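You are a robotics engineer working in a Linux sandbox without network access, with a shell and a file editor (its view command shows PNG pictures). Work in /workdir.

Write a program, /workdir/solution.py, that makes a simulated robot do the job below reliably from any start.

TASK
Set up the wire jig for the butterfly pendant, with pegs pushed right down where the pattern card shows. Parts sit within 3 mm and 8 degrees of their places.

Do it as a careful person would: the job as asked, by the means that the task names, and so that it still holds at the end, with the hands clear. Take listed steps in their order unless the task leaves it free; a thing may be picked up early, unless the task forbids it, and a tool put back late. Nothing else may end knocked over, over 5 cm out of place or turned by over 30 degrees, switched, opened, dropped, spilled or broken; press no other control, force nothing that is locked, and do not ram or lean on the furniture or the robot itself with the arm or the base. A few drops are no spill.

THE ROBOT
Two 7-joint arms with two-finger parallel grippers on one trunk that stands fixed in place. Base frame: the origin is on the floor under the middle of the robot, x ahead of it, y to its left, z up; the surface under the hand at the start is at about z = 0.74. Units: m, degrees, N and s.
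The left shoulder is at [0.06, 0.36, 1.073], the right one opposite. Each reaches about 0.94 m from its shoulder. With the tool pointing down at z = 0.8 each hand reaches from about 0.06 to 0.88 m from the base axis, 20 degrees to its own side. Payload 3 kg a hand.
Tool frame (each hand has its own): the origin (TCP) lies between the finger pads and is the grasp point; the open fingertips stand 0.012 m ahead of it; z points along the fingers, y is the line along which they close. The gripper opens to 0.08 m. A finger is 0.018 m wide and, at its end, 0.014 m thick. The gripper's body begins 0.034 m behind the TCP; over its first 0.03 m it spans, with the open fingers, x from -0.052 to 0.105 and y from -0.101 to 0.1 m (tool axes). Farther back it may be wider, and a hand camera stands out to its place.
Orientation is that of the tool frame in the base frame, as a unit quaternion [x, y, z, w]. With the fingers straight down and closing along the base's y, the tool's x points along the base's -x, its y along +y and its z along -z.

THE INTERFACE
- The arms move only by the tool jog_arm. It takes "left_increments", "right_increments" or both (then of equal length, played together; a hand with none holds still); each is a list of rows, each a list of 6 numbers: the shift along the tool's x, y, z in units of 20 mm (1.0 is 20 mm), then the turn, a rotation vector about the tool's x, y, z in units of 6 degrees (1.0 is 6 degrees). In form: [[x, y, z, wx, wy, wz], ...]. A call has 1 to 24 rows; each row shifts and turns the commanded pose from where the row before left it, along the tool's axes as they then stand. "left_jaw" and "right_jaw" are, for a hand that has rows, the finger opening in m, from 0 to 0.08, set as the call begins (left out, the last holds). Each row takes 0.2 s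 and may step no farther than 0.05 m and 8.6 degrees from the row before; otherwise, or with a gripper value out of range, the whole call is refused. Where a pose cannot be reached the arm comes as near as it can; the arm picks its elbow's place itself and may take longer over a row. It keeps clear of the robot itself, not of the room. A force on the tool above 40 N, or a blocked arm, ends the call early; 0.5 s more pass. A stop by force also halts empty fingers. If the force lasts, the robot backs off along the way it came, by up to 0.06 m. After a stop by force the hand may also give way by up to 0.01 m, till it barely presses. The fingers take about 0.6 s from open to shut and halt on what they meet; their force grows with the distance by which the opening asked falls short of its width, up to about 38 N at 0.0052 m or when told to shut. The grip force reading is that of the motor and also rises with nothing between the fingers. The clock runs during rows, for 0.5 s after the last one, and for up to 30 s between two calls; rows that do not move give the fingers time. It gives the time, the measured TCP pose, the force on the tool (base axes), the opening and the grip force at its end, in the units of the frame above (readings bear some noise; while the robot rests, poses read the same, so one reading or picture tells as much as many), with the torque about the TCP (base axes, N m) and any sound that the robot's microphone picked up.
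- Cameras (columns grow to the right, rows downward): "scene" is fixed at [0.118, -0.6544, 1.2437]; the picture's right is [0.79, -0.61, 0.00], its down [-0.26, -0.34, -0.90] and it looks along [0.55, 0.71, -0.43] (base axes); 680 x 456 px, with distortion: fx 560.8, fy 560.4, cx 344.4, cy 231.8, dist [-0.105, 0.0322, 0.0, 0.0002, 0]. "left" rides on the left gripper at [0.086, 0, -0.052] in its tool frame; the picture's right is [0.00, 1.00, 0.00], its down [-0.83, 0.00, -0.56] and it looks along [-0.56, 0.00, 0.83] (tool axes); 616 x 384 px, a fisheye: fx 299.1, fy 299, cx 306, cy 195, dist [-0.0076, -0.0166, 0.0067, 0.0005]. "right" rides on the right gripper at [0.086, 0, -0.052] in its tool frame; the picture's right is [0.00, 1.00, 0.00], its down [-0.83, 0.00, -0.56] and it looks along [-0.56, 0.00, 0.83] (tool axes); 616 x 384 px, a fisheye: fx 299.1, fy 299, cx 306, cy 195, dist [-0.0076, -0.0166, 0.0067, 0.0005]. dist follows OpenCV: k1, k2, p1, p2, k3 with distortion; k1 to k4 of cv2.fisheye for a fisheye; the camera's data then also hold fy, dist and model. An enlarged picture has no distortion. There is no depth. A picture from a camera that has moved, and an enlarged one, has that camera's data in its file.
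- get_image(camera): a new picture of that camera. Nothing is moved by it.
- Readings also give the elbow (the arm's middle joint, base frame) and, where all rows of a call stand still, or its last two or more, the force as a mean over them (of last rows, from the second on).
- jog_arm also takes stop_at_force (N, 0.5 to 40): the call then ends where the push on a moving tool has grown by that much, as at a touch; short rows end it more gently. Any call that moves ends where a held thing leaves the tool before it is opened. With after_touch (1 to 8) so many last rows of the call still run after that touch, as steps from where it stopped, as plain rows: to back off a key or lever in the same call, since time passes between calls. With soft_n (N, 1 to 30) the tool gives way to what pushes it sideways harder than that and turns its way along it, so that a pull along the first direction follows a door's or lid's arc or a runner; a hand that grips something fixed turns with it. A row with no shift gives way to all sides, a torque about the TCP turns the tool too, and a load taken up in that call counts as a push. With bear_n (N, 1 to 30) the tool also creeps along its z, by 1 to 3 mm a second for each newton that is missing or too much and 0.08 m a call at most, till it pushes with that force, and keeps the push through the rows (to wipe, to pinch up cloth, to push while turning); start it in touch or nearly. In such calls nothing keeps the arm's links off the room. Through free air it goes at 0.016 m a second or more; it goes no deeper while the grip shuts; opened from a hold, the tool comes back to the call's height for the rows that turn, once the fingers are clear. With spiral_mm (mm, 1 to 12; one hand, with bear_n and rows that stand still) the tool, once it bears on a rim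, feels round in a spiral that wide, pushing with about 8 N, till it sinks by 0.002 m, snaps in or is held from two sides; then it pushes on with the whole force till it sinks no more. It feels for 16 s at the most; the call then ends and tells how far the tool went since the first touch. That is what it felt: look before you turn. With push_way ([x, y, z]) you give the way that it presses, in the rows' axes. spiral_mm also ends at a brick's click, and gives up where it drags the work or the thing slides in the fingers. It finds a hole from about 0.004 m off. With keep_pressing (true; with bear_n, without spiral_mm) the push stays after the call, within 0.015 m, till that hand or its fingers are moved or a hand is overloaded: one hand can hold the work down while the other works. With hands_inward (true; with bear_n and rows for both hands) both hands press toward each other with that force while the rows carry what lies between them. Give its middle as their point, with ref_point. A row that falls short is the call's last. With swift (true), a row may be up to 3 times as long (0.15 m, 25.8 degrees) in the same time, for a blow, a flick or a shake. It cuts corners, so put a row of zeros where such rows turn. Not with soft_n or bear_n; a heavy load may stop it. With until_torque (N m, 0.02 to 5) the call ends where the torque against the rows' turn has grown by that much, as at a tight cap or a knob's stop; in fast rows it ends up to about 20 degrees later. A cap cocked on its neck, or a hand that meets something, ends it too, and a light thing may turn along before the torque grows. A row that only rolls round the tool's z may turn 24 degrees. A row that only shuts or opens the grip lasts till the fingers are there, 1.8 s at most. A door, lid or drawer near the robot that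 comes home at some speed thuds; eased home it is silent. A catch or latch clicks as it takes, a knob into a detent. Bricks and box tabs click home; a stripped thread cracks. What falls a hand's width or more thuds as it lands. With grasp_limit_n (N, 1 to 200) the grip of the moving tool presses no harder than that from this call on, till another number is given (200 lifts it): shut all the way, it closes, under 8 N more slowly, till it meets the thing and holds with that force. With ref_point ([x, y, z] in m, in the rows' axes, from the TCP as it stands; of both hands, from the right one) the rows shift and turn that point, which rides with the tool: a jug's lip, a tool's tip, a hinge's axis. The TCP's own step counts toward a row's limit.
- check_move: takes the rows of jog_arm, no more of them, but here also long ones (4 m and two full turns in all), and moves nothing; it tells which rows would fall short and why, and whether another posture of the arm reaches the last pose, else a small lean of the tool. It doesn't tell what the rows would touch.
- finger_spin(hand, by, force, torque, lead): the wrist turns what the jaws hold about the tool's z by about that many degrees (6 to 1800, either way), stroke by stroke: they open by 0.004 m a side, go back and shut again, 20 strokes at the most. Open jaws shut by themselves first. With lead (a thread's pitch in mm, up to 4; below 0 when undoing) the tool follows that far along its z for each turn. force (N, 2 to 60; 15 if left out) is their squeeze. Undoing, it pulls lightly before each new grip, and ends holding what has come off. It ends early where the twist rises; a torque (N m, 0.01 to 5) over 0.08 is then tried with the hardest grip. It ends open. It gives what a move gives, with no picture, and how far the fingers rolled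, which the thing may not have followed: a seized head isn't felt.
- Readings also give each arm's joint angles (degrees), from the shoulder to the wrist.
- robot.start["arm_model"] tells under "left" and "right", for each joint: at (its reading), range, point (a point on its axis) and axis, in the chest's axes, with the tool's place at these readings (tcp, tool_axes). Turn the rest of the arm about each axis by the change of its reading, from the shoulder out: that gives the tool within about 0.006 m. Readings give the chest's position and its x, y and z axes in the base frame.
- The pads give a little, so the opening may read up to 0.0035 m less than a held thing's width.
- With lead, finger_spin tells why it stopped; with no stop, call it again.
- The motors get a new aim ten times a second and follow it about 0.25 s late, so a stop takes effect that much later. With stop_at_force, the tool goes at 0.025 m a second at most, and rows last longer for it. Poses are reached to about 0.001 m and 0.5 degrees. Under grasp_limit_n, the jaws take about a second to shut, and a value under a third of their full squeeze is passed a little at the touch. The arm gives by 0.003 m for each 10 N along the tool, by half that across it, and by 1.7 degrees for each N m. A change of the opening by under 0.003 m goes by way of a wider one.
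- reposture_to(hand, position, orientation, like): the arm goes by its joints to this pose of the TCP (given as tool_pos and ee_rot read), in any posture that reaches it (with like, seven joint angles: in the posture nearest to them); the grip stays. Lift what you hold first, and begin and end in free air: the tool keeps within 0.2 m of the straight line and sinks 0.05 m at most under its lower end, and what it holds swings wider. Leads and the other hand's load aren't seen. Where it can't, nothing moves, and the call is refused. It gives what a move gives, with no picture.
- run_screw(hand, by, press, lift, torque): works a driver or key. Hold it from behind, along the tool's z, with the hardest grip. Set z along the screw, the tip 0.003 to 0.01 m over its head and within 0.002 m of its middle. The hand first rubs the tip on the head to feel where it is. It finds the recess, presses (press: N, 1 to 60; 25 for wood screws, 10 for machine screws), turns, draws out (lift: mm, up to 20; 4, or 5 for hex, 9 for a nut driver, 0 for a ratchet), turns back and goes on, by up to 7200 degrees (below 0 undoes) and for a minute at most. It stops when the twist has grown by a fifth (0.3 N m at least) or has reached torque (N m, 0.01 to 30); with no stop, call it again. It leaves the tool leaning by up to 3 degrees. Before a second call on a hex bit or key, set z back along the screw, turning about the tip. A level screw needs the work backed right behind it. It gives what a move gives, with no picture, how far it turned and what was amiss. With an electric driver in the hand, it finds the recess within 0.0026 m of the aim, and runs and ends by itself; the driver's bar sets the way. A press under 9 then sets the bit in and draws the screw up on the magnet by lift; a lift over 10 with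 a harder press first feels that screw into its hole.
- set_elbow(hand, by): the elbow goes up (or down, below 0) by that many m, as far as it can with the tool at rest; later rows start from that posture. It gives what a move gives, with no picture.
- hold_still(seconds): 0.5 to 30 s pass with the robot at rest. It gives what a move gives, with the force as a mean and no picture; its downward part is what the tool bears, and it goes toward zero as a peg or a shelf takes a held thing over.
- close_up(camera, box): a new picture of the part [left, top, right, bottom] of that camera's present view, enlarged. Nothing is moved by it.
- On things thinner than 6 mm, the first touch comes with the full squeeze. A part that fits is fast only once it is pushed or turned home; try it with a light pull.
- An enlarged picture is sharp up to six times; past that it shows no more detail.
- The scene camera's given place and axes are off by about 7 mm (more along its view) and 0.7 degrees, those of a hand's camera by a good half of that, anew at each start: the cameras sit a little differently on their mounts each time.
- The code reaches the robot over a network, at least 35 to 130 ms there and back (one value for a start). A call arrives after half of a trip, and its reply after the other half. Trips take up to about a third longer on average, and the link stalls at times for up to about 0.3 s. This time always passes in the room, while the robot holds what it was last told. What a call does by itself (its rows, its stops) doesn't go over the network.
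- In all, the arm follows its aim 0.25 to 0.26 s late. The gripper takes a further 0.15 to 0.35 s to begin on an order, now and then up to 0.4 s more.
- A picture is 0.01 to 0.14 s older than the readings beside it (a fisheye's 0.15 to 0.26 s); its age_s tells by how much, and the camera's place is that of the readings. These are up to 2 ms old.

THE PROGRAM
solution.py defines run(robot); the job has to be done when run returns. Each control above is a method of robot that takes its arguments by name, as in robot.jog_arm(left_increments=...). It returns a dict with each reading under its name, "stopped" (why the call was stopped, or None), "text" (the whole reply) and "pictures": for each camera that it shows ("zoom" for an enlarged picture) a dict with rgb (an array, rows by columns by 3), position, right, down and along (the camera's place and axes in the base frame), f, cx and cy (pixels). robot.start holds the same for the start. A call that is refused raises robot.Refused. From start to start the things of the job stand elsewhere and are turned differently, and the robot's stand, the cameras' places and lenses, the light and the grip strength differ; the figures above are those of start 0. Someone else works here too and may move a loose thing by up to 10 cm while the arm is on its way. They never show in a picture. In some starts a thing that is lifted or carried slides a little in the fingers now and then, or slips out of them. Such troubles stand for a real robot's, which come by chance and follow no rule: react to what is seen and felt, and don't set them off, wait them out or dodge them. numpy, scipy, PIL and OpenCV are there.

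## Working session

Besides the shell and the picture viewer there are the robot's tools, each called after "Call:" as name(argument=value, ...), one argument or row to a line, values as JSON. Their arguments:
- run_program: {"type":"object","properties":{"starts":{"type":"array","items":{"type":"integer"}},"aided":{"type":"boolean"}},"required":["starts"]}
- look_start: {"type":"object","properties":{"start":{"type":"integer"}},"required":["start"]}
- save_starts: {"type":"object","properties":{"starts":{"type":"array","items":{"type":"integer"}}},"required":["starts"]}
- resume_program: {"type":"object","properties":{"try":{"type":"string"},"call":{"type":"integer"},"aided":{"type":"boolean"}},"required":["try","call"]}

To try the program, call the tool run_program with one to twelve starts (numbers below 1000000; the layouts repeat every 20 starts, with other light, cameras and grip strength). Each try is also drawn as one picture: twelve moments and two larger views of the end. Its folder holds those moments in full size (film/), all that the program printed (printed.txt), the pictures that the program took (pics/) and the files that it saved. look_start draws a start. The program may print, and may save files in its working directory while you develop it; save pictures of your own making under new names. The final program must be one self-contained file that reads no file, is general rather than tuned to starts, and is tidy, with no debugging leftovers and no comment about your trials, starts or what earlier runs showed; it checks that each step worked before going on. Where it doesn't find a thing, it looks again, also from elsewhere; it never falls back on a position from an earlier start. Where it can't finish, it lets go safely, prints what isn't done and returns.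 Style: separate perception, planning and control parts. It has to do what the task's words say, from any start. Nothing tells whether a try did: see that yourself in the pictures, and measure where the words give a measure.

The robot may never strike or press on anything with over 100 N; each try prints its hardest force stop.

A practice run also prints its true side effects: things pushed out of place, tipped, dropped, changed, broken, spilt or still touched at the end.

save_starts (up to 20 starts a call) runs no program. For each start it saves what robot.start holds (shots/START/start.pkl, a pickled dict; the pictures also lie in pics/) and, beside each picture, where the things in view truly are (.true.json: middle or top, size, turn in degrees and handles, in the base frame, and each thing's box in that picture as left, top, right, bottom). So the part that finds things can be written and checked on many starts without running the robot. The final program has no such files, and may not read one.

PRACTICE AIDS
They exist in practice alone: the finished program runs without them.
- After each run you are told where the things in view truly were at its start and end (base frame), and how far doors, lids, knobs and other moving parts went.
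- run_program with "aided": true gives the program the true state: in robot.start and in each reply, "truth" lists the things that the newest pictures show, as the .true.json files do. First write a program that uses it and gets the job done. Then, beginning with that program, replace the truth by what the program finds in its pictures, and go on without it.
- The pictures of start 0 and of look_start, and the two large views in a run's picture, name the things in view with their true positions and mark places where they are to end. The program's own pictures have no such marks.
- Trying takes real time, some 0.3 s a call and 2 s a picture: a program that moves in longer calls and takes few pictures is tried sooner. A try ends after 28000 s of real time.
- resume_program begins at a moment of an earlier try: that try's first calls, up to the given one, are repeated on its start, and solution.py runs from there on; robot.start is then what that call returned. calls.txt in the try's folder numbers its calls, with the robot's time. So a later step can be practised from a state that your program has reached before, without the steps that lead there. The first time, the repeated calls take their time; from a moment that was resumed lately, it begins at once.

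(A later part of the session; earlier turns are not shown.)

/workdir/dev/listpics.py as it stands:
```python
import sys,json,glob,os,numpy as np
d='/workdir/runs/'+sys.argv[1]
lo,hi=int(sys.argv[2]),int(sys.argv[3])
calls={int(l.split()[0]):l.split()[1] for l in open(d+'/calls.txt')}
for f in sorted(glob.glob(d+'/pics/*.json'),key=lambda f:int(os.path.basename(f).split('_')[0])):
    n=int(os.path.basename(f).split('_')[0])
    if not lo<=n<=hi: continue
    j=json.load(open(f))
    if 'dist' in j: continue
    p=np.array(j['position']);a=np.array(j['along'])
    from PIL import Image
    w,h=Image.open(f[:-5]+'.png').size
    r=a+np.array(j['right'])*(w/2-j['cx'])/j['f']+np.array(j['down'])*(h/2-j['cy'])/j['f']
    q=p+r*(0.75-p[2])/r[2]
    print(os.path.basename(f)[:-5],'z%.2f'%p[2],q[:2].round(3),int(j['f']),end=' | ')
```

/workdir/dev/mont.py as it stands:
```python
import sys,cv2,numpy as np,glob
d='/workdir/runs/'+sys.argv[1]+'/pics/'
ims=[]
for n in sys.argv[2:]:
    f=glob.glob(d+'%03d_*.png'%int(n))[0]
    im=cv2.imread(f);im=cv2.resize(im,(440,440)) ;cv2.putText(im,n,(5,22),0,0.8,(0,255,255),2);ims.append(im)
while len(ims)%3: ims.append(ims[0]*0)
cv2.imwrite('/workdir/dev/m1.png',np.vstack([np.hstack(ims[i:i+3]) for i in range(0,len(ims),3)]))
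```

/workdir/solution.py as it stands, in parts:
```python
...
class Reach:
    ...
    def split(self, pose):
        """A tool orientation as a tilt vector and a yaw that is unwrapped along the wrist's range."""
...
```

View /workdir/dev/ends0.png

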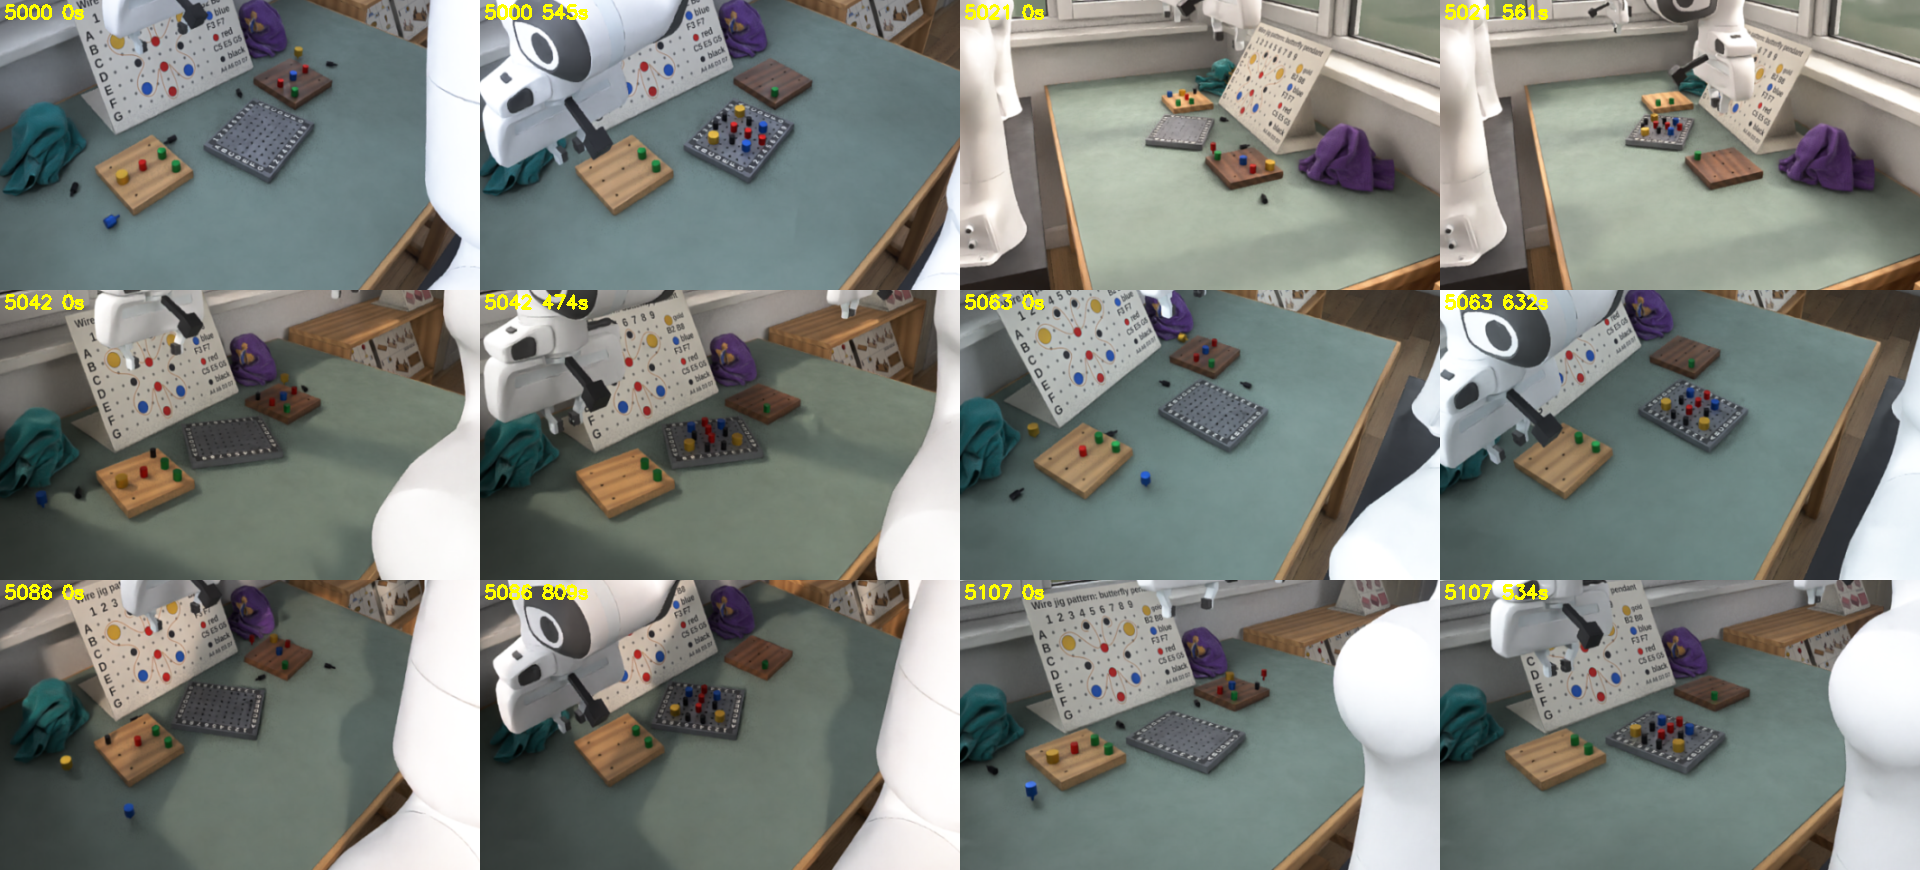

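View /workdir/dev/ends1.png

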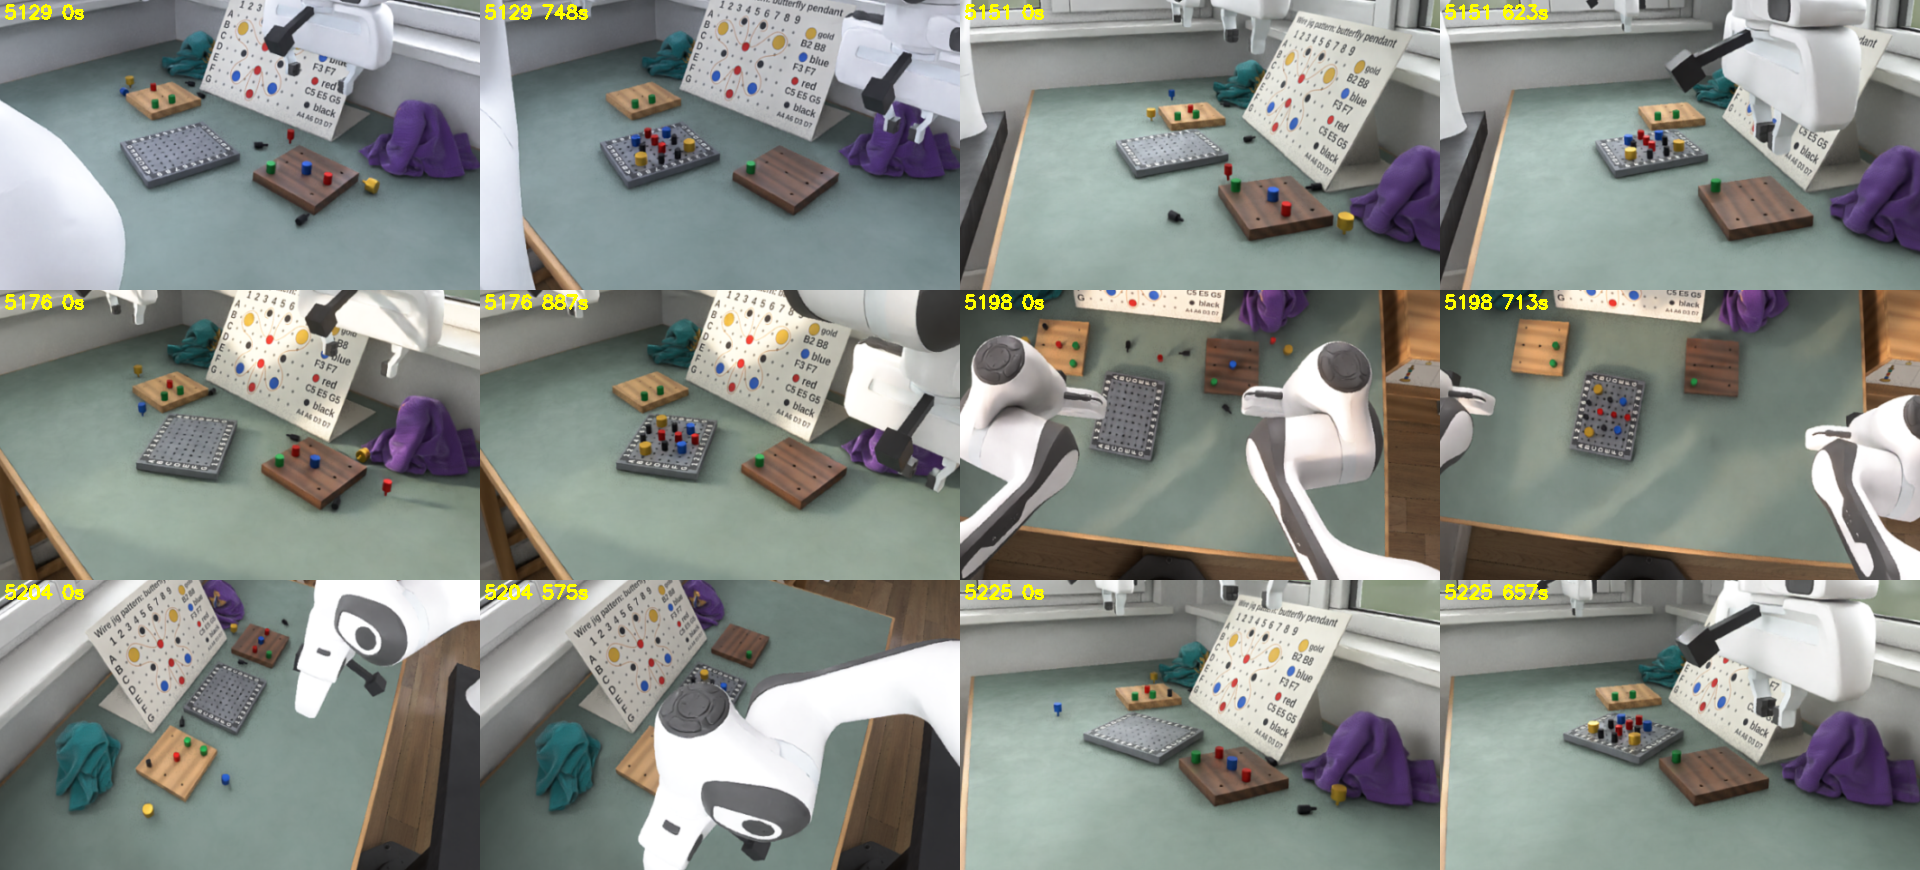

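Call:
run_program(
  starts=[5248,5270,5292,5313,5334,5355,5377,5399],
)

```text
start 5248: the program ran to its end; ended at 589 s after 326 calls; force stops 0; side effects: none; picture: runs/041_start5248/film.png
truly, at the start (base frame, m): wire jig plate middle [0.6, 0.131, 0.748], turned 87.0 degrees; blue jig peg middle [0.628, 0.446, 0.755], turned -104.0 degrees; gold jig peg middle [0.67, 0.388, 0.761], turned 90.0 degrees; red jig peg middle [0.67, 0.34, 0.761], turned 90.0 degrees; black jig peg middle [0.722, 0.44, 0.746], turned 0.0 degrees; black jig peg middle [0.745, 0.213, 0.746], turned -51.0 degrees; black jig peg middle [0.652, -0.344, 0.746], turned 168.0 degrees; red jig peg middle [0.675, -0.075, 0.761], turned 92.0 degrees; blue jig peg middle [0.677, -0.123, 0.761], turned 92.0 degrees; red jig peg middle [0.772, -0.28, 0.755], turned 153.0 degrees; black jig peg middle [0.773, -0.082, 0.746], turned 90.0 degrees; gold jig peg middle [0.726, -0.17, 0.761], turned 92.0 degrees; green jig peg middle [0.622, 0.292, 0.761], turned 90.0 degrees; green jig peg middle [0.67, 0.292, 0.761], turned 90.0 degrees; green jig peg middle [0.627, -0.077, 0.761], turned 92.0 degrees; pale peg block middle [0.67, 0.34, 0.749], turned -90.0 degrees
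truly, at the end (base frame, m): wire jig plate middle [0.6, 0.131, 0.748], turned 87.0 degrees; blue jig peg middle [0.638, 0.165, 0.759], turned -134.0 degrees; gold jig peg middle [0.567, 0.188, 0.759], turned 44.0 degrees; red jig peg middle [0.582, 0.133, 0.759], turned 61.0 degrees; black jig peg middle [0.597, 0.095, 0.759], turned 69.0 degrees; black jig peg middle [0.602, 0.167, 0.759], turned -110.0 degrees; black jig peg middle [0.545, 0.117, 0.759], turned -150.0 degrees; red jig peg middle [0.654, 0.128, 0.759], turned 107.0 degrees; blue jig peg middle [0.634, 0.093, 0.759], turned 137.0 degrees; red jig peg middle [0.618, 0.13, 0.759], turned -176.0 degrees; black jig peg middle [0.547, 0.153, 0.759], turned 4.0 degrees; gold jig peg middle [0.561, 0.08, 0.759], turned 123.0 degrees; green jig peg middle [0.622, 0.292, 0.761], turned 90.0 degrees; pale peg block middle [0.67, 0.34, 0.749], turned -90.0 degrees; green jig peg middle [0.67, 0.292, 0.761], turned 90.0 degrees; teal beaded t-shirt middle [0.875, 0.451, 0.774], its own corners (two of the hem, then the upper outer ends) [[0.955, 0.459, 0.741], [0.884, 0.447, 0.741], [0.827, 0.549, 0.741], [0.93, 0.376, 0.741]], the middle of its top edge [0.789, 0.475, 0.748], 20% lying open
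blue peg set in F7
red peg set in E5
gold peg set in B8
red peg set in C5
red peg set in G5
blue peg set in F3
gold peg set in B2
black peg set in D3
black peg set in D7
black peg set in A6
black peg set in A4
The jig is set up.

start 5270: the program ran to its end; ended at 632 s after 346 calls; force stops 0; side effects: none; picture: runs/041_start5270/film.png
truly, at the start (base frame, m): wire jig plate middle [0.567, -0.027, 0.748], turned -24.0 degrees; blue jig peg middle [0.604, 0.326, 0.755], turned -152.0 degrees; gold jig peg middle [0.672, 0.306, 0.755], turned 59.0 degrees; red jig peg middle [0.67, 0.19, 0.761], turned 90.0 degrees; black jig peg middle [0.797, 0.227, 0.746], turned 56.0 degrees; black jig peg middle [0.757, 0.183, 0.746], turned 100.0 degrees; black jig peg middle [0.72, -0.437, 0.746], turned -77.0 degrees; red jig peg middle [0.639, -0.23, 0.761], turned 95.0 degrees; blue jig peg middle [0.643, -0.278, 0.761], turned 95.0 degrees; red jig peg middle [0.647, -0.326, 0.761], turned 95.0 degrees; black jig peg middle [0.742, -0.218, 0.746], turned -85.0 degrees; gold jig peg middle [0.778, -0.289, 0.755], turned 61.0 degrees; green jig peg middle [0.622, 0.142, 0.761], turned 90.0 degrees; green jig peg middle [0.67, 0.142, 0.761], turned 90.0 degrees; green jig peg middle [0.592, -0.234, 0.761], turned 95.0 degrees; pale peg block middle [0.67, 0.19, 0.749], turned -90.0 degrees
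truly, at the end (base frame, m): wire jig plate middle [0.567, -0.027, 0.748], turned -24.0 degrees; blue jig peg middle [0.52, -0.045, 0.759], turned 164.0 degrees; gold jig peg middle [0.532, 0.028, 0.759], turned 29.0 degrees; red jig peg middle [0.574, -0.01, 0.759], turned 60.0 degrees; black jig peg middle [0.572, 0.03, 0.759], turned -106.0 degrees; black jig peg middle [0.599, -0.042, 0.759], turned -99.0 degrees; black jig peg middle [0.534, -0.012, 0.759], turned -164.0 degrees; red jig peg middle [0.545, -0.076, 0.759], turned 80.0 degrees; blue jig peg middle [0.585, -0.075, 0.759], turned 126.0 degrees; red jig peg middle [0.56, -0.044, 0.759], turned 125.0 degrees; black jig peg middle [0.606, 0.015, 0.759], turned 34.0 degrees; gold jig peg middle [0.631, -0.016, 0.759], turned 75.0 degrees; dark peg block middle [0.643, -0.278, 0.749], turned -85.0 degrees; green jig peg middle [0.591, -0.234, 0.761], turned 95.0 degrees; pale peg block middle [0.67, 0.19, 0.749], turned -90.0 degrees; green jig peg middle [0.622, 0.142, 0.761], turned 90.0 degrees
blue peg set in F3
gold peg set in B2
gold peg set in B8
red peg set in C5
red peg set in G5
blue peg set in F7
red peg set in E5
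black peg set in A4
black peg set in A6
black peg set in D3
black peg set in D7
The jig is set up.

start 5292: the program ran to its end; ended at 786 s after 443 calls; force stops 0; side effects: none; picture: runs/041_start5292/film.png
truly, at the start (base frame, m): wire jig plate middle [0.558, 0.056, 0.748], turned -157.0 degrees; blue jig peg middle [0.658, 0.42, 0.755], turned -121.0 degrees; gold jig peg middle [0.737, 0.452, 0.755], turned -89.0 degrees; red jig peg middle [0.67, 0.29, 0.761], turned 90.0 degrees; black jig peg middle [0.775, 0.385, 0.746], turned -106.0 degrees; black jig peg middle [0.759, 0.116, 0.746], turned 0.0 degrees; black jig peg middle [0.622, -0.238, 0.761], turned 90.0 degrees; red jig peg middle [0.728, -0.007, 0.755], turned 99.0 degrees; blue jig peg middle [0.67, -0.19, 0.761], turned 90.0 degrees; red jig peg middle [0.67, -0.238, 0.761], turned 90.0 degrees; black jig peg middle [0.718, -0.142, 0.761], turned 90.0 degrees; gold jig peg middle [0.794, -0.187, 0.755], turned 90.0 degrees; green jig peg middle [0.622, 0.242, 0.761], turned 90.0 degrees; green jig peg middle [0.67, 0.242, 0.761], turned 90.0 degrees; pale peg block middle [0.67, 0.29, 0.749], turned -90.0 degrees; green jig peg middle [0.622, -0.142, 0.761], turned 90.0 degrees
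truly, at the end (base frame, m): wire jig plate middle [0.558, 0.056, 0.748], turned -157.0 degrees; blue jig peg middle [0.577, 0.103, 0.759], turned -152.0 degrees; gold jig peg middle [0.622, 0.044, 0.759], turned -133.0 degrees; red jig peg middle [0.565, 0.039, 0.759], turned 61.0 degrees; black jig peg middle [0.525, 0.042, 0.759], turned -27.0 degrees; black jig peg middle [0.591, 0.071, 0.759], turned -99.0 degrees; black jig peg middle [0.595, 0.014, 0.759], turned 91.0 degrees; red jig peg middle [0.536, 0.106, 0.759], turned 99.0 degrees; blue jig peg middle [0.511, 0.075, 0.759], turned 103.0 degrees; red jig peg middle [0.551, 0.073, 0.759], turned 82.0 degrees; black jig peg middle [0.563, -0.001, 0.759], turned 105.0 degrees; gold jig peg middle [0.522, 0.002, 0.759], turned 135.0 degrees; pale peg block middle [0.67, 0.29, 0.749], turned -90.0 degrees; green jig peg middle [0.622, 0.242, 0.761], turned 90.0 degrees; green jig peg middle [0.67, 0.242, 0.761], turned 90.0 degrees; dark peg block middle [0.67, -0.19, 0.749], turned -90.0 degrees
gold peg set in B2
blue peg set in F3
red peg set in G5
gold peg set in B8
red peg set in C5
black peg set in A6
blue peg set in F7
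black peg set in A4
Taking stock again: stopped in row 9 (right hand): the held thing left the tool; the commanded pose is now the measured one
black peg set in D7
Taking stock again: the red peg does not go into E5
Taking stock again: stopped in row 15 (left hand): the held thing left the tool; the commanded pose is now the measured one
red peg set in E5
black peg set in D3
The jig is set up.

start 5313: the program ran to its end; ended at 545 s after 305 calls; force stops 0; side effects: none; picture: runs/041_start5313/film.png
truly, at the start (base frame, m): wire jig plate middle [0.531, 0.149, 0.748], turned 89.0 degrees; blue jig peg middle [0.533, 0.341, 0.755], turned -6.0 degrees; gold jig peg middle [0.67, 0.388, 0.761], turned 90.0 degrees; red jig peg middle [0.67, 0.34, 0.761], turned 90.0 degrees; black jig peg middle [0.796, 0.371, 0.746], turned -64.0 degrees; black jig peg middle [0.71, 0.187, 0.746], turned 124.0 degrees; black jig peg middle [0.545, -0.059, 0.746], turned 33.0 degrees; red jig peg middle [0.67, -0.092, 0.761], turned 90.0 degrees; blue jig peg middle [0.67, -0.14, 0.761], turned 90.0 degrees; red jig peg middle [0.529, -0.213, 0.755], turned -152.0 degrees; black jig peg middle [0.718, -0.092, 0.761], turned 90.0 degrees; gold jig peg middle [0.757, -0.262, 0.755], turned -63.0 degrees; dark peg block middle [0.67, -0.14, 0.749], turned -90.0 degrees; green jig peg middle [0.622, -0.092, 0.761], turned 90.0 degrees; green jig peg middle [0.622, 0.292, 0.761], turned 90.0 degrees; purple beaded t-shirt middle [0.884, -0.251, 0.774], its own corners (two of the hem, then the upper outer ends) [[0.805, -0.259, 0.741], [0.876, -0.247, 0.741], [0.933, -0.348, 0.741], [0.83, -0.175, 0.741]], the middle of its top edge [0.971, -0.274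, 0.748], 20% lying open
truly, at the end (base frame, m): wire jig plate middle [0.531, 0.149, 0.748], turned 89.0 degrees; blue jig peg middle [0.567, 0.185, 0.759], turned -6.0 degrees; gold jig peg middle [0.496, 0.204, 0.759], turned 45.0 degrees; red jig peg middle [0.512, 0.15, 0.759], turned 75.0 degrees; black jig peg middle [0.531, 0.185, 0.759], turned -158.0 degrees; black jig peg middle [0.477, 0.132, 0.759], turned -14.0 degrees; black jig peg middle [0.477, 0.169, 0.759], turned -45.0 degrees; red jig peg middle [0.585, 0.148, 0.759], turned 46.0 degrees; blue jig peg middle [0.566, 0.112, 0.759], turned 120.0 degrees; red jig peg middle [0.549, 0.149, 0.759], turned -123.0 degrees; black jig peg middle [0.53, 0.113, 0.759], turned 135.0 degrees; gold jig peg middle [0.494, 0.096, 0.759], turned -34.0 degrees; green jig peg middle [0.622, 0.292, 0.761], turned 90.0 degrees; pale peg block middle [0.67, 0.34, 0.749], turned -90.0 degrees; green jig peg middle [0.67, 0.292, 0.761], turned 90.0 degrees; teal beaded t-shirt middle [0.876, 0.451, 0.774], its own corners (two of the hem, then the upper outer ends) [[0.955, 0.459, 0.741], [0.884, 0.447, 0.741], [0.827, 0.549, 0.741], [0.93, 0.376, 0.741]], the middle of its top edge [0.789, 0.475, 0.748], 20% lying open
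blue peg set in F7
red peg set in E5
gold peg set in B2
gold peg set in B8
red peg set in C5
red peg set in G5
black peg set in D3
blue peg set in F3
black peg set in A4
black peg set in D7
black peg set in A6
The jig is set up.

start 5334: the program ran to its end; ended at 642 s after 365 calls; force stops 0; side effects: none; picture: runs/041_start5334/film.png
truly, at the start (base frame, m): wire jig plate middle [0.596, 0.007, 0.748], turned -8.0 degrees; blue jig peg middle [0.635, 0.275, 0.761], turned 77.0 degrees; gold jig peg middle [0.586, 0.338, 0.755], turned 58.0 degrees; red jig peg middle [0.671, 0.218, 0.761], turned 77.0 degrees; black jig peg middle [0.728, 0.254, 0.761], turned 77.0 degrees; black jig peg middle [0.766, 0.172, 0.746], turned -11.0 degrees; black jig peg middle [0.571, -0.228, 0.746], turned 132.0 degrees; red jig peg middle [0.683, -0.205, 0.761], turned 91.0 degrees; blue jig peg middle [0.684, -0.253, 0.761], turned 91.0 degrees; red jig peg middle [0.685, -0.301, 0.761], turned 91.0 degrees; black jig peg middle [0.734, -0.142, 0.746], turned 82.0 degrees; gold jig peg middle [0.681, -0.403, 0.755], turned 127.0 degrees; green jig peg middle [0.635, -0.206, 0.761], turned 91.0 degrees; dark peg block middle [0.684, -0.253, 0.749], turned -89.0 degrees; green jig peg middle [0.613, 0.182, 0.761], turned 77.0 degrees; green jig peg middle [0.66, 0.171, 0.761], turned 77.0 degrees
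truly, at the end (base frame, m): wire jig plate middle [0.596, 0.007, 0.748], turned -8.0 degrees; blue jig peg middle [0.556, -0.024, 0.759], turned 97.0 degrees; gold jig peg middle [0.548, 0.049, 0.759], turned 28.0 degrees; red jig peg middle [0.598, 0.025, 0.759], turned 63.0 degrees; black jig peg middle [0.585, 0.063, 0.759], turned 78.0 degrees; black jig peg middle [0.621, 0.058, 0.759], turned 34.0 degrees; black jig peg middle [0.631, 0.003, 0.759], turned 150.0 degrees; red jig peg middle [0.588, -0.047, 0.759], turned 1.0 degrees; blue jig peg middle [0.627, -0.034, 0.759], turned 122.0 degrees; red jig peg middle [0.594, -0.011, 0.759], turned 138.0 degrees; black jig peg middle [0.561, 0.012, 0.759], turned -144.0 degrees; gold jig peg middle [0.654, 0.035, 0.759], turned 156.0 degrees; dark peg block middle [0.684, -0.254, 0.749], turned -88.0 degrees; green jig peg middle [0.634, -0.208, 0.761], turned 92.0 degrees; pale peg block middle [0.671, 0.218, 0.749], turned -103.0 degrees; green jig peg middle [0.613, 0.182, 0.761], turned 77.0 degrees
gold peg set in B2
gold peg set in B8
blue peg set in F3
red peg set in C5
Taking stock again: stopped in row 11 (right hand): the held thing left the tool; the commanded pose is now the measured one
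red peg set in G5
black peg set in A4
blue peg set in F7
red peg set in E5
black peg set in A6
black peg set in D3
black peg set in D7
The jig is set up.

start 5355: the program ran to its end; ended at 546 s after 309 calls; force stops 0; side effects: none; picture: runs/041_start5355/film.png
truly, at the start (base frame, m): wire jig plate middle [0.608, 0.106, 0.748], turned 163.0 degrees; blue jig peg middle [0.709, 0.444, 0.755], turned 86.0 degrees; gold jig peg middle [0.824, 0.355, 0.755], turned -71.0 degrees; red jig peg middle [0.713, 0.338, 0.761], turned 88.0 degrees; black jig peg middle [0.762, 0.384, 0.761], turned 88.0 degrees; black jig peg middle [0.77, 0.163, 0.746], turned -22.0 degrees; black jig peg middle [0.65, -0.214, 0.761], turned 95.0 degrees; red jig peg middle [0.804, -0.041, 0.755], turned -44.0 degrees; blue jig peg middle [0.694, -0.162, 0.761], turned 95.0 degrees; red jig peg middle [0.703, -0.263, 0.748], turned -174.0 degrees; black jig peg middle [0.793, -0.107, 0.746], turned 97.0 degrees; gold jig peg middle [0.746, -0.206, 0.761], turned 95.0 degrees; green jig peg middle [0.642, -0.118, 0.761], turned 95.0 degrees; green jig peg middle [0.663, 0.291, 0.761], turned 88.0 degrees; dark peg block middle [0.694, -0.162, 0.749], turned -85.0 degrees; green jig peg middle [0.711, 0.29, 0.761], turned 88.0 degrees
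truly, at the end (base frame, m): wire jig plate middle [0.608, 0.106, 0.748], turned 163.0 degrees; blue jig peg middle [0.584, 0.152, 0.759], turned 55.0 degrees; gold jig peg middle [0.546, 0.088, 0.759], turned -101.0 degrees; red jig peg middle [0.624, 0.157, 0.759], turned 73.0 degrees; black jig peg middle [0.642, 0.096, 0.759], turned 58.0 degrees; black jig peg middle [0.574, 0.06, 0.759], turned -115.0 degrees; black jig peg middle [0.608, 0.049, 0.759], turned 124.0 degrees; red jig peg middle [0.603, 0.089, 0.759], turned -29.0 degrees; blue jig peg middle [0.653, 0.129, 0.759], turned 169.0 degrees; red jig peg middle [0.614, 0.123, 0.759], turned -22.0 degrees; black jig peg middle [0.574, 0.117, 0.759], turned 19.0 degrees; gold jig peg middle [0.649, 0.056, 0.759], turned 124.0 degrees; green jig peg middle [0.663, 0.291, 0.761], turned 88.0 degrees; pale peg block middle [0.713, 0.338, 0.749], turned -92.0 degrees; green jig peg middle [0.711, 0.29, 0.761], turned 88.0 degrees; dark peg block middle [0.694, -0.163, 0.749], turned -85.0 degrees
blue peg set in F7
gold peg set in B8
red peg set in C5
black peg set in D3
red peg set in G5
blue peg set in F3
gold peg set in B2
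black peg set in A4
black peg set in A6
black peg set in D7
red peg set in E5
The jig is set up.

start 5377: the program ran to its end; ended at 534 s after 300 calls; force stops 0; side effects: none; picture: runs/041_start5377/film.png
truly, at the start (base frame, m): wire jig plate middle [0.676, -0.035, 0.748], turned 86.0 degrees; blue jig peg middle [0.723, 0.303, 0.755], turned 154.0 degrees; gold jig peg middle [0.776, 0.368, 0.755], turned -132.0 degrees; red jig peg middle [0.704, 0.169, 0.761], turned 90.0 degrees; black jig peg middle [0.828, 0.215, 0.746], turned 87.0 degrees; black jig peg middle [0.752, 0.121, 0.761], turned 90.0 degrees; black jig peg middle [0.588, -0.424, 0.746], turned 15.0 degrees; red jig peg middle [0.678, -0.187, 0.755], turned 151.0 degrees; blue jig peg middle [0.694, -0.318, 0.761], turned 102.0 degrees; red jig peg middle [0.704, -0.365, 0.761], turned 102.0 degrees; black jig peg middle [0.752, -0.209, 0.746], turned 93.0 degrees; gold jig peg middle [0.816, -0.299, 0.755], turned 83.0 degrees; green jig peg middle [0.637, -0.281, 0.761], turned 102.0 degrees; dark peg block middle [0.694, -0.318, 0.749], turned -78.0 degrees; green jig peg middle [0.656, 0.121, 0.761], turned 90.0 degrees; green jig peg middle [0.704, 0.121, 0.761], turned 90.0 degrees
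truly, at the end (base frame, m): wire jig plate middle [0.676, -0.035, 0.748], turned 86.0 degrees; blue jig peg middle [0.715, -0.001, 0.759], turned 123.0 degrees; gold jig peg middle [0.644, 0.022, 0.759], turned -162.0 degrees; red jig peg middle [0.658, -0.033, 0.759], turned 75.0 degrees; black jig peg middle [0.673, -0.071, 0.759], turned -61.0 degrees; black jig peg middle [0.623, -0.012, 0.759], turned 118.0 degrees; black jig peg middle [0.62, -0.049, 0.759], turned -83.0 degrees; red jig peg middle [0.694, -0.036, 0.759], turned 166.0 degrees; blue jig peg middle [0.709, -0.073, 0.759], turned 162.0 degrees; red jig peg middle [0.729, -0.039, 0.759], turned 132.0 degrees; black jig peg middle [0.679, 0.001, 0.759], turned -136.0 degrees; gold jig peg middle [0.636, -0.085, 0.759], turned 112.0 degrees; green jig peg middle [0.637, -0.281, 0.761], turned 102.0 degrees; dark peg block middle [0.694, -0.318, 0.749], turned -78.0 degrees; pale peg block middle [0.704, 0.168, 0.749], turned -91.0 degrees; green jig peg middle [0.656, 0.121, 0.761], turned 89.0 degrees
gold peg set in B8
blue peg set in F7
red peg set in E5
gold peg set in B2
red peg set in C5
black peg set in A6
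blue peg set in F3
red peg set in G5
black peg set in D3
black peg set in D7
black peg set in A4
The jig is set up.

start 5399: the program ran to its end; ended at 885 s after 452 calls; force stops 0; side effects: none; picture: runs/041_start5399/film.png
truly, at the start (base frame, m): wire jig plate middle [0.698, 0.095, 0.748], turned 95.0 degrees; blue jig peg middle [0.763, 0.445, 0.755], turned 50.0 degrees; gold jig peg middle [0.744, 0.49, 0.755], turned 23.0 degrees; red jig peg middle [0.72, 0.34, 0.761], turned 90.0 degrees; black jig peg middle [0.768, 0.388, 0.761], turned 90.0 degrees; black jig peg middle [0.742, 0.232, 0.746], turned -105.0 degrees; black jig peg middle [0.601, -0.231, 0.746], turned 170.0 degrees; red jig peg middle [0.72, -0.092, 0.761], turned 90.0 degrees; blue jig peg middle [0.72, -0.14, 0.761], turned 90.0 degrees; red jig peg middle [0.695, -0.268, 0.755], turned -38.0 degrees; black jig peg middle [0.798, -0.041, 0.746], turned -49.0 degrees; gold jig peg middle [0.824, -0.176, 0.752], turned 90.0 degrees; green jig peg middle [0.672, 0.292, 0.761], turned 90.0 degrees; green jig peg middle [0.72, 0.292, 0.761], turned 90.0 degrees; pale peg block middle [0.72, 0.34, 0.749], turned -90.0 degrees; green jig peg middle [0.672, -0.092, 0.761], turned 90.0 degrees
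truly, at the end (base frame, m): wire jig plate middle [0.698, 0.095, 0.748], turned 95.0 degrees; blue jig peg middle [0.731, 0.134, 0.759], turned 36.0 degrees; gold jig peg middle [0.657, 0.146, 0.759], turned 22.0 degrees; red jig peg middle [0.751, 0.1, 0.759], turned 96.0 degrees; black jig peg middle [0.695, 0.131, 0.759], turned 105.0 degrees; black jig peg middle [0.701, 0.059, 0.759], turned -57.0 degrees; black jig peg middle [0.645, 0.073, 0.759], turned -162.0 degrees; red jig peg middle [0.716, 0.097, 0.759], turned 120.0 degrees; blue jig peg middle [0.737, 0.063, 0.759], turned -81.0 degrees; red jig peg middle [0.68, 0.093, 0.759], turned -23.0 degrees; black jig peg middle [0.643, 0.108, 0.759], turned -153.0 degrees; gold jig peg middle [0.666, 0.038, 0.759], turned -49.0 degrees; green jig peg middle [0.672, 0.292, 0.761], turned 90.0 degrees; pale peg block middle [0.72, 0.341, 0.749], turned -90.0 degrees; green jig peg middle [0.72, 0.293, 0.761], turned 90.0 degrees; dark peg block middle [0.72, -0.14, 0.749], turned -90.0 degrees
gold peg set in B8
blue peg set in F7
red peg set in C5
red peg set in G5
black peg set in D7
red peg set in E5
Taking stock again: stopped in row 9 (right hand): the held thing left the tool; the commanded pose is now the measured one
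black peg set in D3
black peg set in A6
gold peg set in B2
black peg set in A4
Taking stock again: a blue peg is not where it was
Taking stock again: a blue peg is not where it was
blue peg set in F3
The jig is set up.
```

```bash
cd /workdir; python - <<'E'
import numpy as np,cv2,glob
D={
5248:((.6,.131,87),[(.638,.165),(.567,.188),(.582,.133),(.597,.095),(.602,.167),(.545,.117),(.654,.128),(.634,.093),(.618,.13),(.547,.153),(.561,.08)]),
5270:((.567,-.027,-24),[(.52,-.045),(.532,.028),(.574,-.01),(.572,.03),(.599,-.042),(.534,-.012),(.545,-.076),(.585,-.075),(.56,-.044),(.606,.015),(.631,-.016)]),
5292:((.558,.056,-157),[(.577,.103),(.622,.044),(.565,.039),(.525,.042),(.591,.071),(.595,.014),(.536,.106),(.511,.075),(.551,.073),(.563,-.001),(.522,.002)]),
5313:((.531,.149,89),[(.567,.185),(.496,.204),(.512,.15),(.531,.185),(.477,.132),(.477,.169),(.585,.148),(.566,.112),(.549,.149),(.53,.113),(.494,.096)]),
5334:((.596,.007,-8),[(.556,-.024),(.548,.049),(.598,.025),(.585,.063),(.621,.058),(.631,.003),(.588,-.047),(.627,-.034),(.594,-.011),(.561,.012),(.654,.035)]),
5355:((.608,.106,163),[(.584,.152),(.546,.088),(.624,.157),(.642,.096),(.574,.06),(.608,.049),(.603,.089),(.653,.129),(.614,.123),(.574,.117),(.649,.056)]),
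5377:((.676,-.035,86),[(.715,-.001),(.644,.022),(.658,-.033),(.673,-.071),(.623,-.012),(.62,-.049),(.694,-.036),(.709,-.073),(.729,-.039),(.679,.001),(.636,-.085)]),
5399:((.698,.095,95),[(.731,.134),(.657,.146),(.751,.1),(.695,.131),(.701,.059),(.645,.073),(.716,.097),(.737,.063),(.68,.093),(.643,.108),(.666,.038)]),
}
col='blue gold red black black black red blue red black gold'.split()
want={'B2':'gold','B8':'gold','F3':'blue','F7':'blue','C5':'red','E5':'red','G5':'red','A4':'black','A6':'black','D3':'black','D7':'black'}
for s,((x,y,a),pts) in D.items():
    a=np.radians(a);R=np.array([[np.cos(a),-np.sin(a)],[np.sin(a),np.cos(a)]])
    L=(np.array(pts)-[x,y])@R/0.018;c=L.round()
    got={'ABCDEFG'[int(3-r)]+str(int(k+5)):q for (k,r),q in zip(c,col)}
    print(s,got==want,'worst %.1f mm'%(np.linalg.norm(L-c,axis=1).max()*18))
rows=[]
for r in sorted(glob.glob('runs/041_start*')):
    f=sorted(glob.glob(r+'/film/*.png'));pair=[]
    for g in (f[0],f[-1]):
        im=cv2.imread(g);h,w=im.shape[:2];im=cv2.resize(im[int(.25*h):,int(.12*w):int(.95*w)],(480,290),interpolation=cv2.INTER_AREA)
        cv2.putText(im,r[-4:]+' '+g.split('_')[-1][:-4],(4,18),0,0.6,(0,255,255),2);pair.append(im)
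    rows.append(np.hstack(pair))
cv2.imwrite('dev/ends0.png',np.vstack([np.hstack(rows[i:i+2]) for i in (0,2,4,6)]))
E
cat runs/04[01]_start*/printed.txt | grep Taking | sed 's/row [0-9]* ([a-z]* hand)//; s/\(gold\|red\|blue\|black\)/X/' | sort | uniq -c; cmp solution.py runs/041_start5292/solution.py && echo same; python dev/listpics.py 041_start5292 40 120
```

```text
5248 True worst 1.2 mm
5270 True worst 1.0 mm
5292 True worst 0.9 mm
5313 True worst 1.2 mm
5334 True worst 1.3 mm
5355 True worst 1.4 mm
5377 True worst 1.4 mm
5399 True worst 1.0 mm
     10 Taking stock again: a X peg is not where it was
      5 Taking stock again: stopped in : the held thing left the tool; the commanded pose is now the measuX one
      1 Taking stock again: the X peg does not go into E5
same
040_zoom z1.00 [0.55  0.047] 491 | 043_zoom z0.94 [0.549 0.069] 390 | 045_zoom z0.89 [0.573 0.068] 390 | 049_zoom z1.02 [1.098 0.253] 739 | 055_zoom z0.94 [0.763 0.421] 411 | 058_zoom z0.86 [0.748 0.455] 848 | 067_zoom z0.86 [0.631 0.038] 533 | 068_zoom z0.86 [0.677 0.014] 1056 | 076_zoom z0.88 [0.632 0.037] 910 | 079_zoom z0.94 [0.697 0.423] 422 | 081_zoom z0.86 [0.671 0.42 ] 835 | 090_zoom z0.86 [0.586 0.099] 540 | 091_zoom z0.86 [0.629 0.071] 1069 | 100_zoom z0.88 [0.587 0.096] 910 | 105_zoom z0.94 [0.709 0.028] 422 | 109_zoom z0.85 [ 0.74  -0.016] 820 | 117_zoom z0.85 [0.542 0.102] 529 | 118_zoom z0.85 [0.611 0.061] 1063 | 
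```

View /workdir/dev/ends0.png

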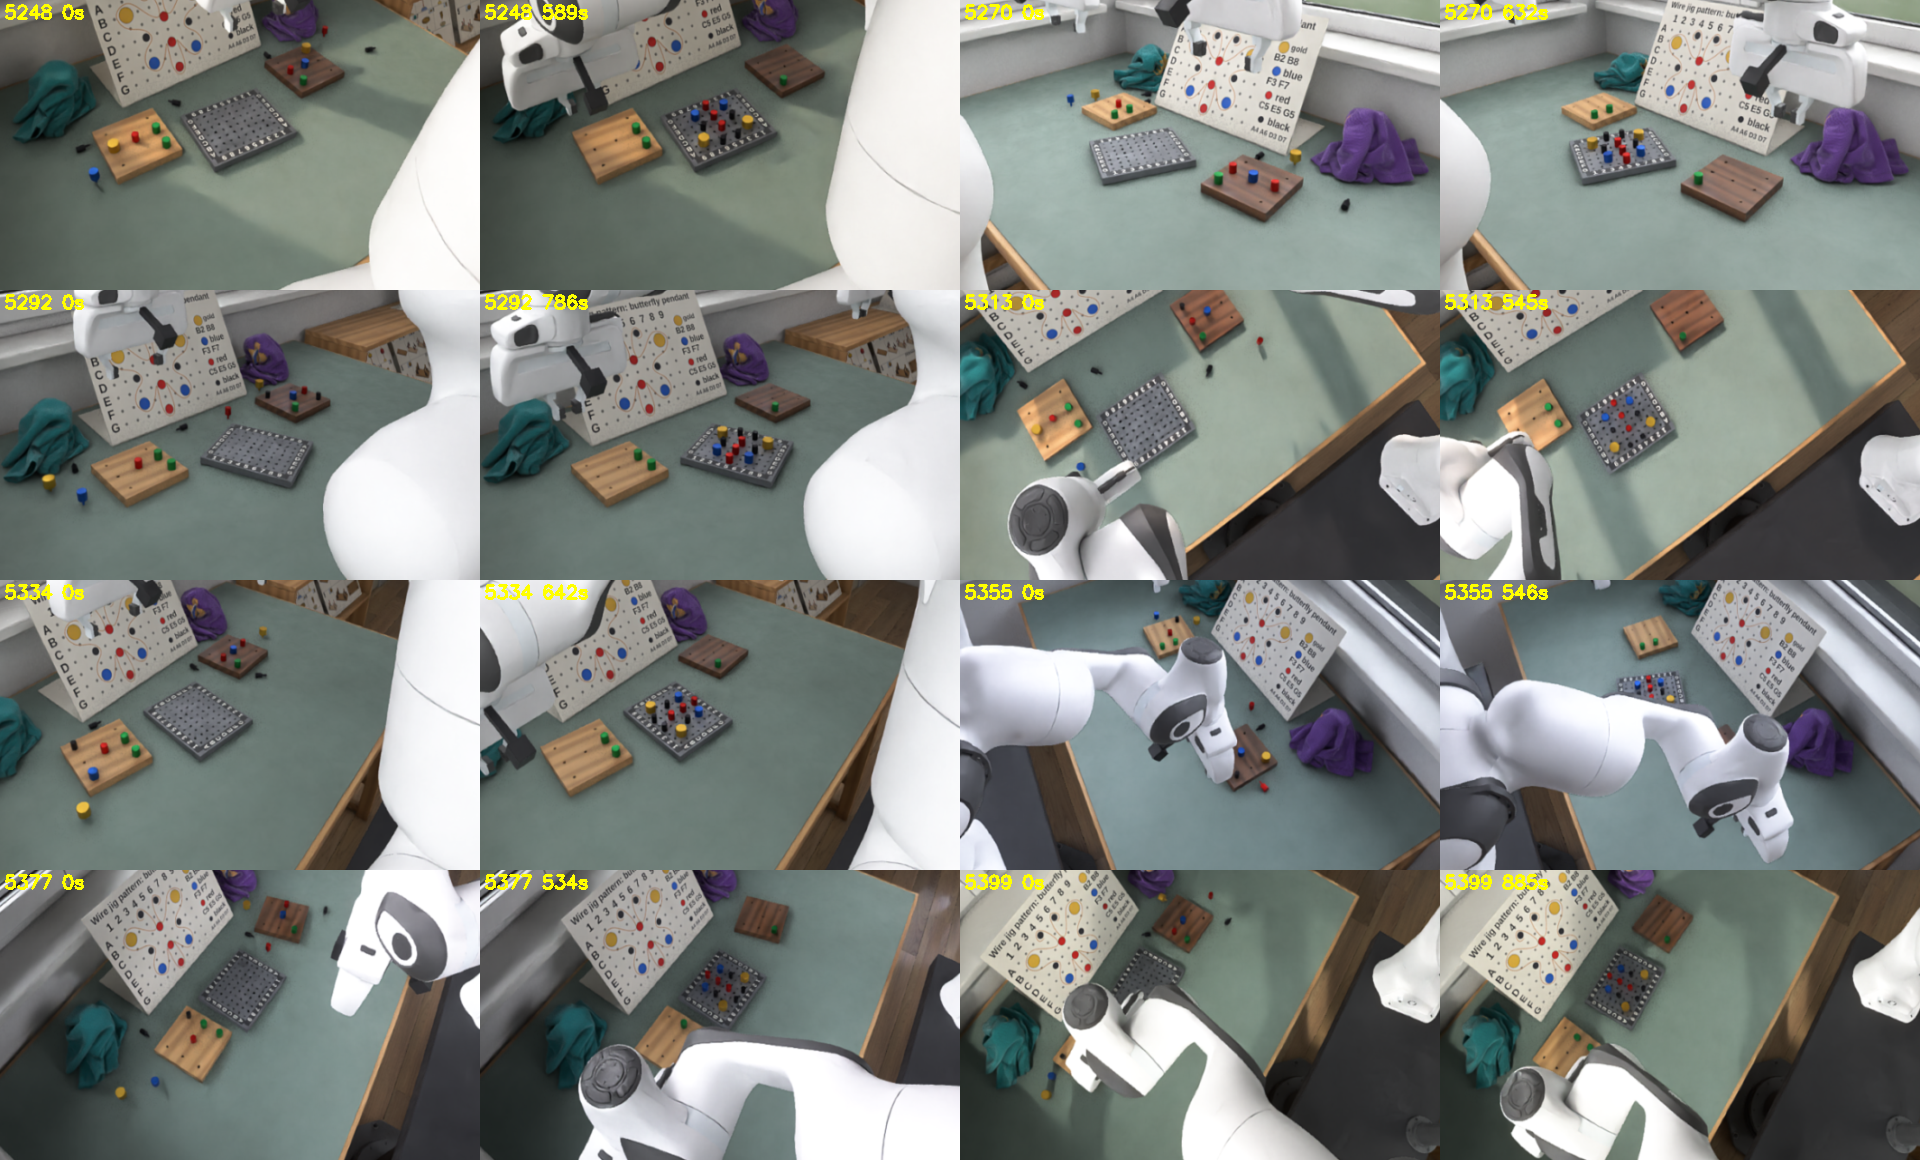

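```bash
cd /workdir && python dev/listpics.py 041_start5292 270 420
```

```text
275_zoom z1.02 [1.107 0.254] 742 | 278_zoom z0.99 [0.6   0.028] 422 | 281_zoom z0.92 [0.805 0.384] 421 | 283_zoom z0.84 [0.77  0.385] 823 | 297_zoom z0.91 [0.481 0.2  ] 418 | 299_zoom z0.93 [0.518 0.183] 420 | 301_zoom z0.85 [0.482 0.197] 776 | 319_zoom z0.84 [0.525 0.048] 522 | 320_zoom z0.84 [0.552 0.148] 1075 | 328_zoom z0.85 [0.527 0.057] 863 | 332_zoom z0.93 [0.745 0.076] 415 | 334_zoom z0.85 [0.759 0.109] 851 | 347_zoom z0.91 [0.478 0.193] 422 | 350_zoom z0.94 [ 0.686 -0.177] 413 | 352_zoom z0.87 [ 0.637 -0.166] 899 | 369_zoom z0.84 [0.554 0.07 ] 522 | 370_zoom z0.84 [0.648 0.014] 1072 | 373_zoom z0.87 [ 0.697 -0.015] 1072 | 380_zoom z0.85 [0.551 0.069] 506 | 381_zoom z0.85 [0.569 0.   ] 1109 | 388_zoom z0.85 [0.553 0.069] 513 | 389_zoom z0.85 [0.583 0.014] 1107 | 
```

```bash
cd /workdir && python dev/mont.py 041_start5292 369 370 373 380 381 389; sed -n 365,400p runs/041_start5292/calls.txt | tr '\n' ';'
```

```text
365 626.3 s jog_arm;366 626.3 s get_image;367 629.3 s jog_arm;368 629.4 s get_image;369 632.8 s jog_arm;370 632.9 s get_image;371 636.1 s jog_arm;372 639.6 s jog_arm;373 639.7 s get_image;374 643.4 s jog_arm;375 647.2 s jog_arm;376 647.3 s get_image;377 647.4 s close_up;378 651.3 s jog_arm;379 655.2 s jog_arm;380 655.3 s close_up;381 665.6 s jog_arm;382 665.8 s close_up;383 669.7 s jog_arm;384 669.8 s close_up;385 671.6 s jog_arm;386 673.2 s jog_arm;387 674.4 s jog_arm;388 676.3 s jog_arm;389 680.9 s jog_arm;390 685.3 s jog_arm;391 686.9 s jog_arm;392 688.2 s jog_arm;393 689.0 s jog_arm;394 690.2 s jog_arm;395 691.1 s jog_arm;396 692.3 s jog_arm;397 697.1 s jog_arm;398 700.9 s jog_arm;399 701.0 s close_up;400 701.1 s close_up;
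```

View /workdir/dev/m1.png

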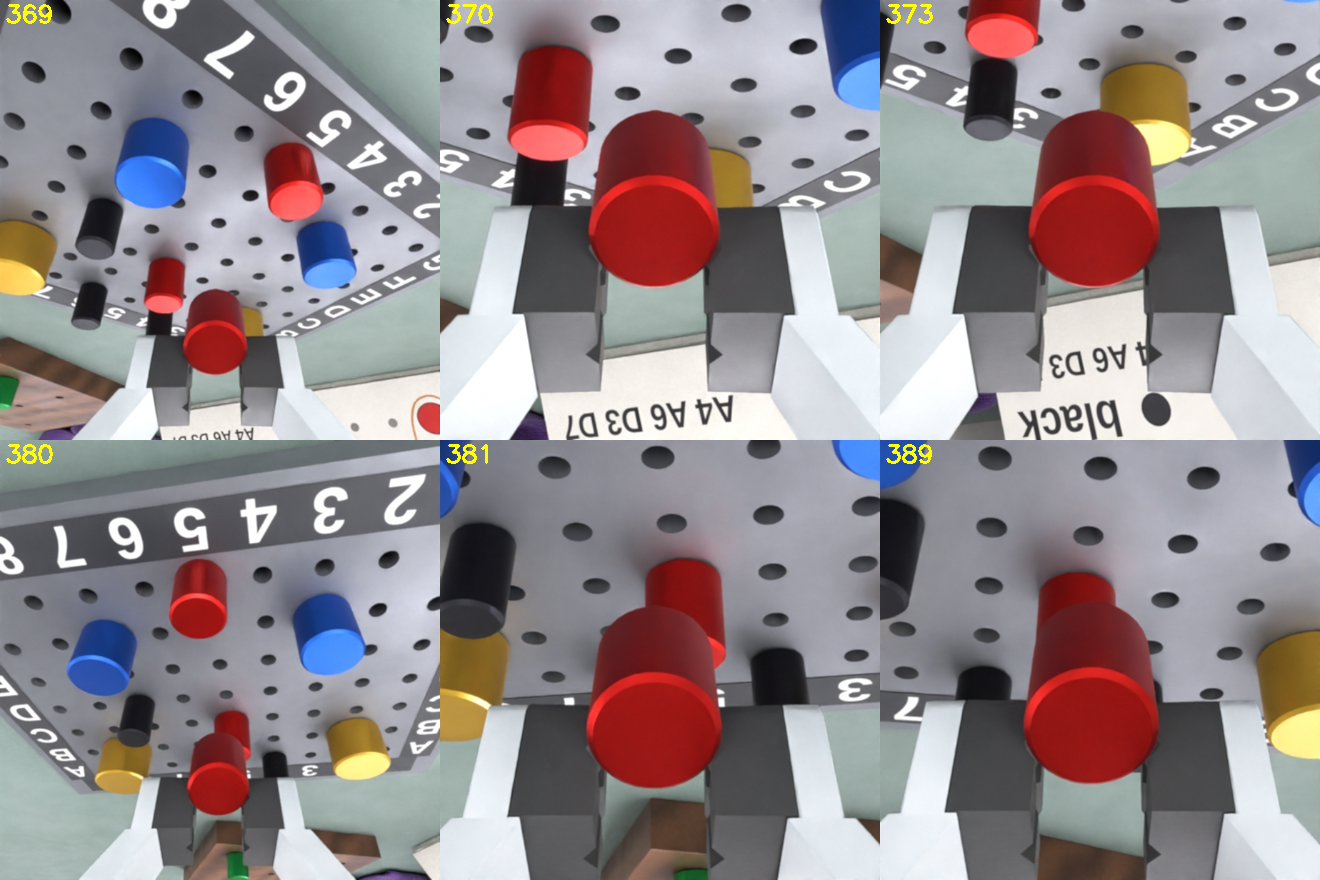

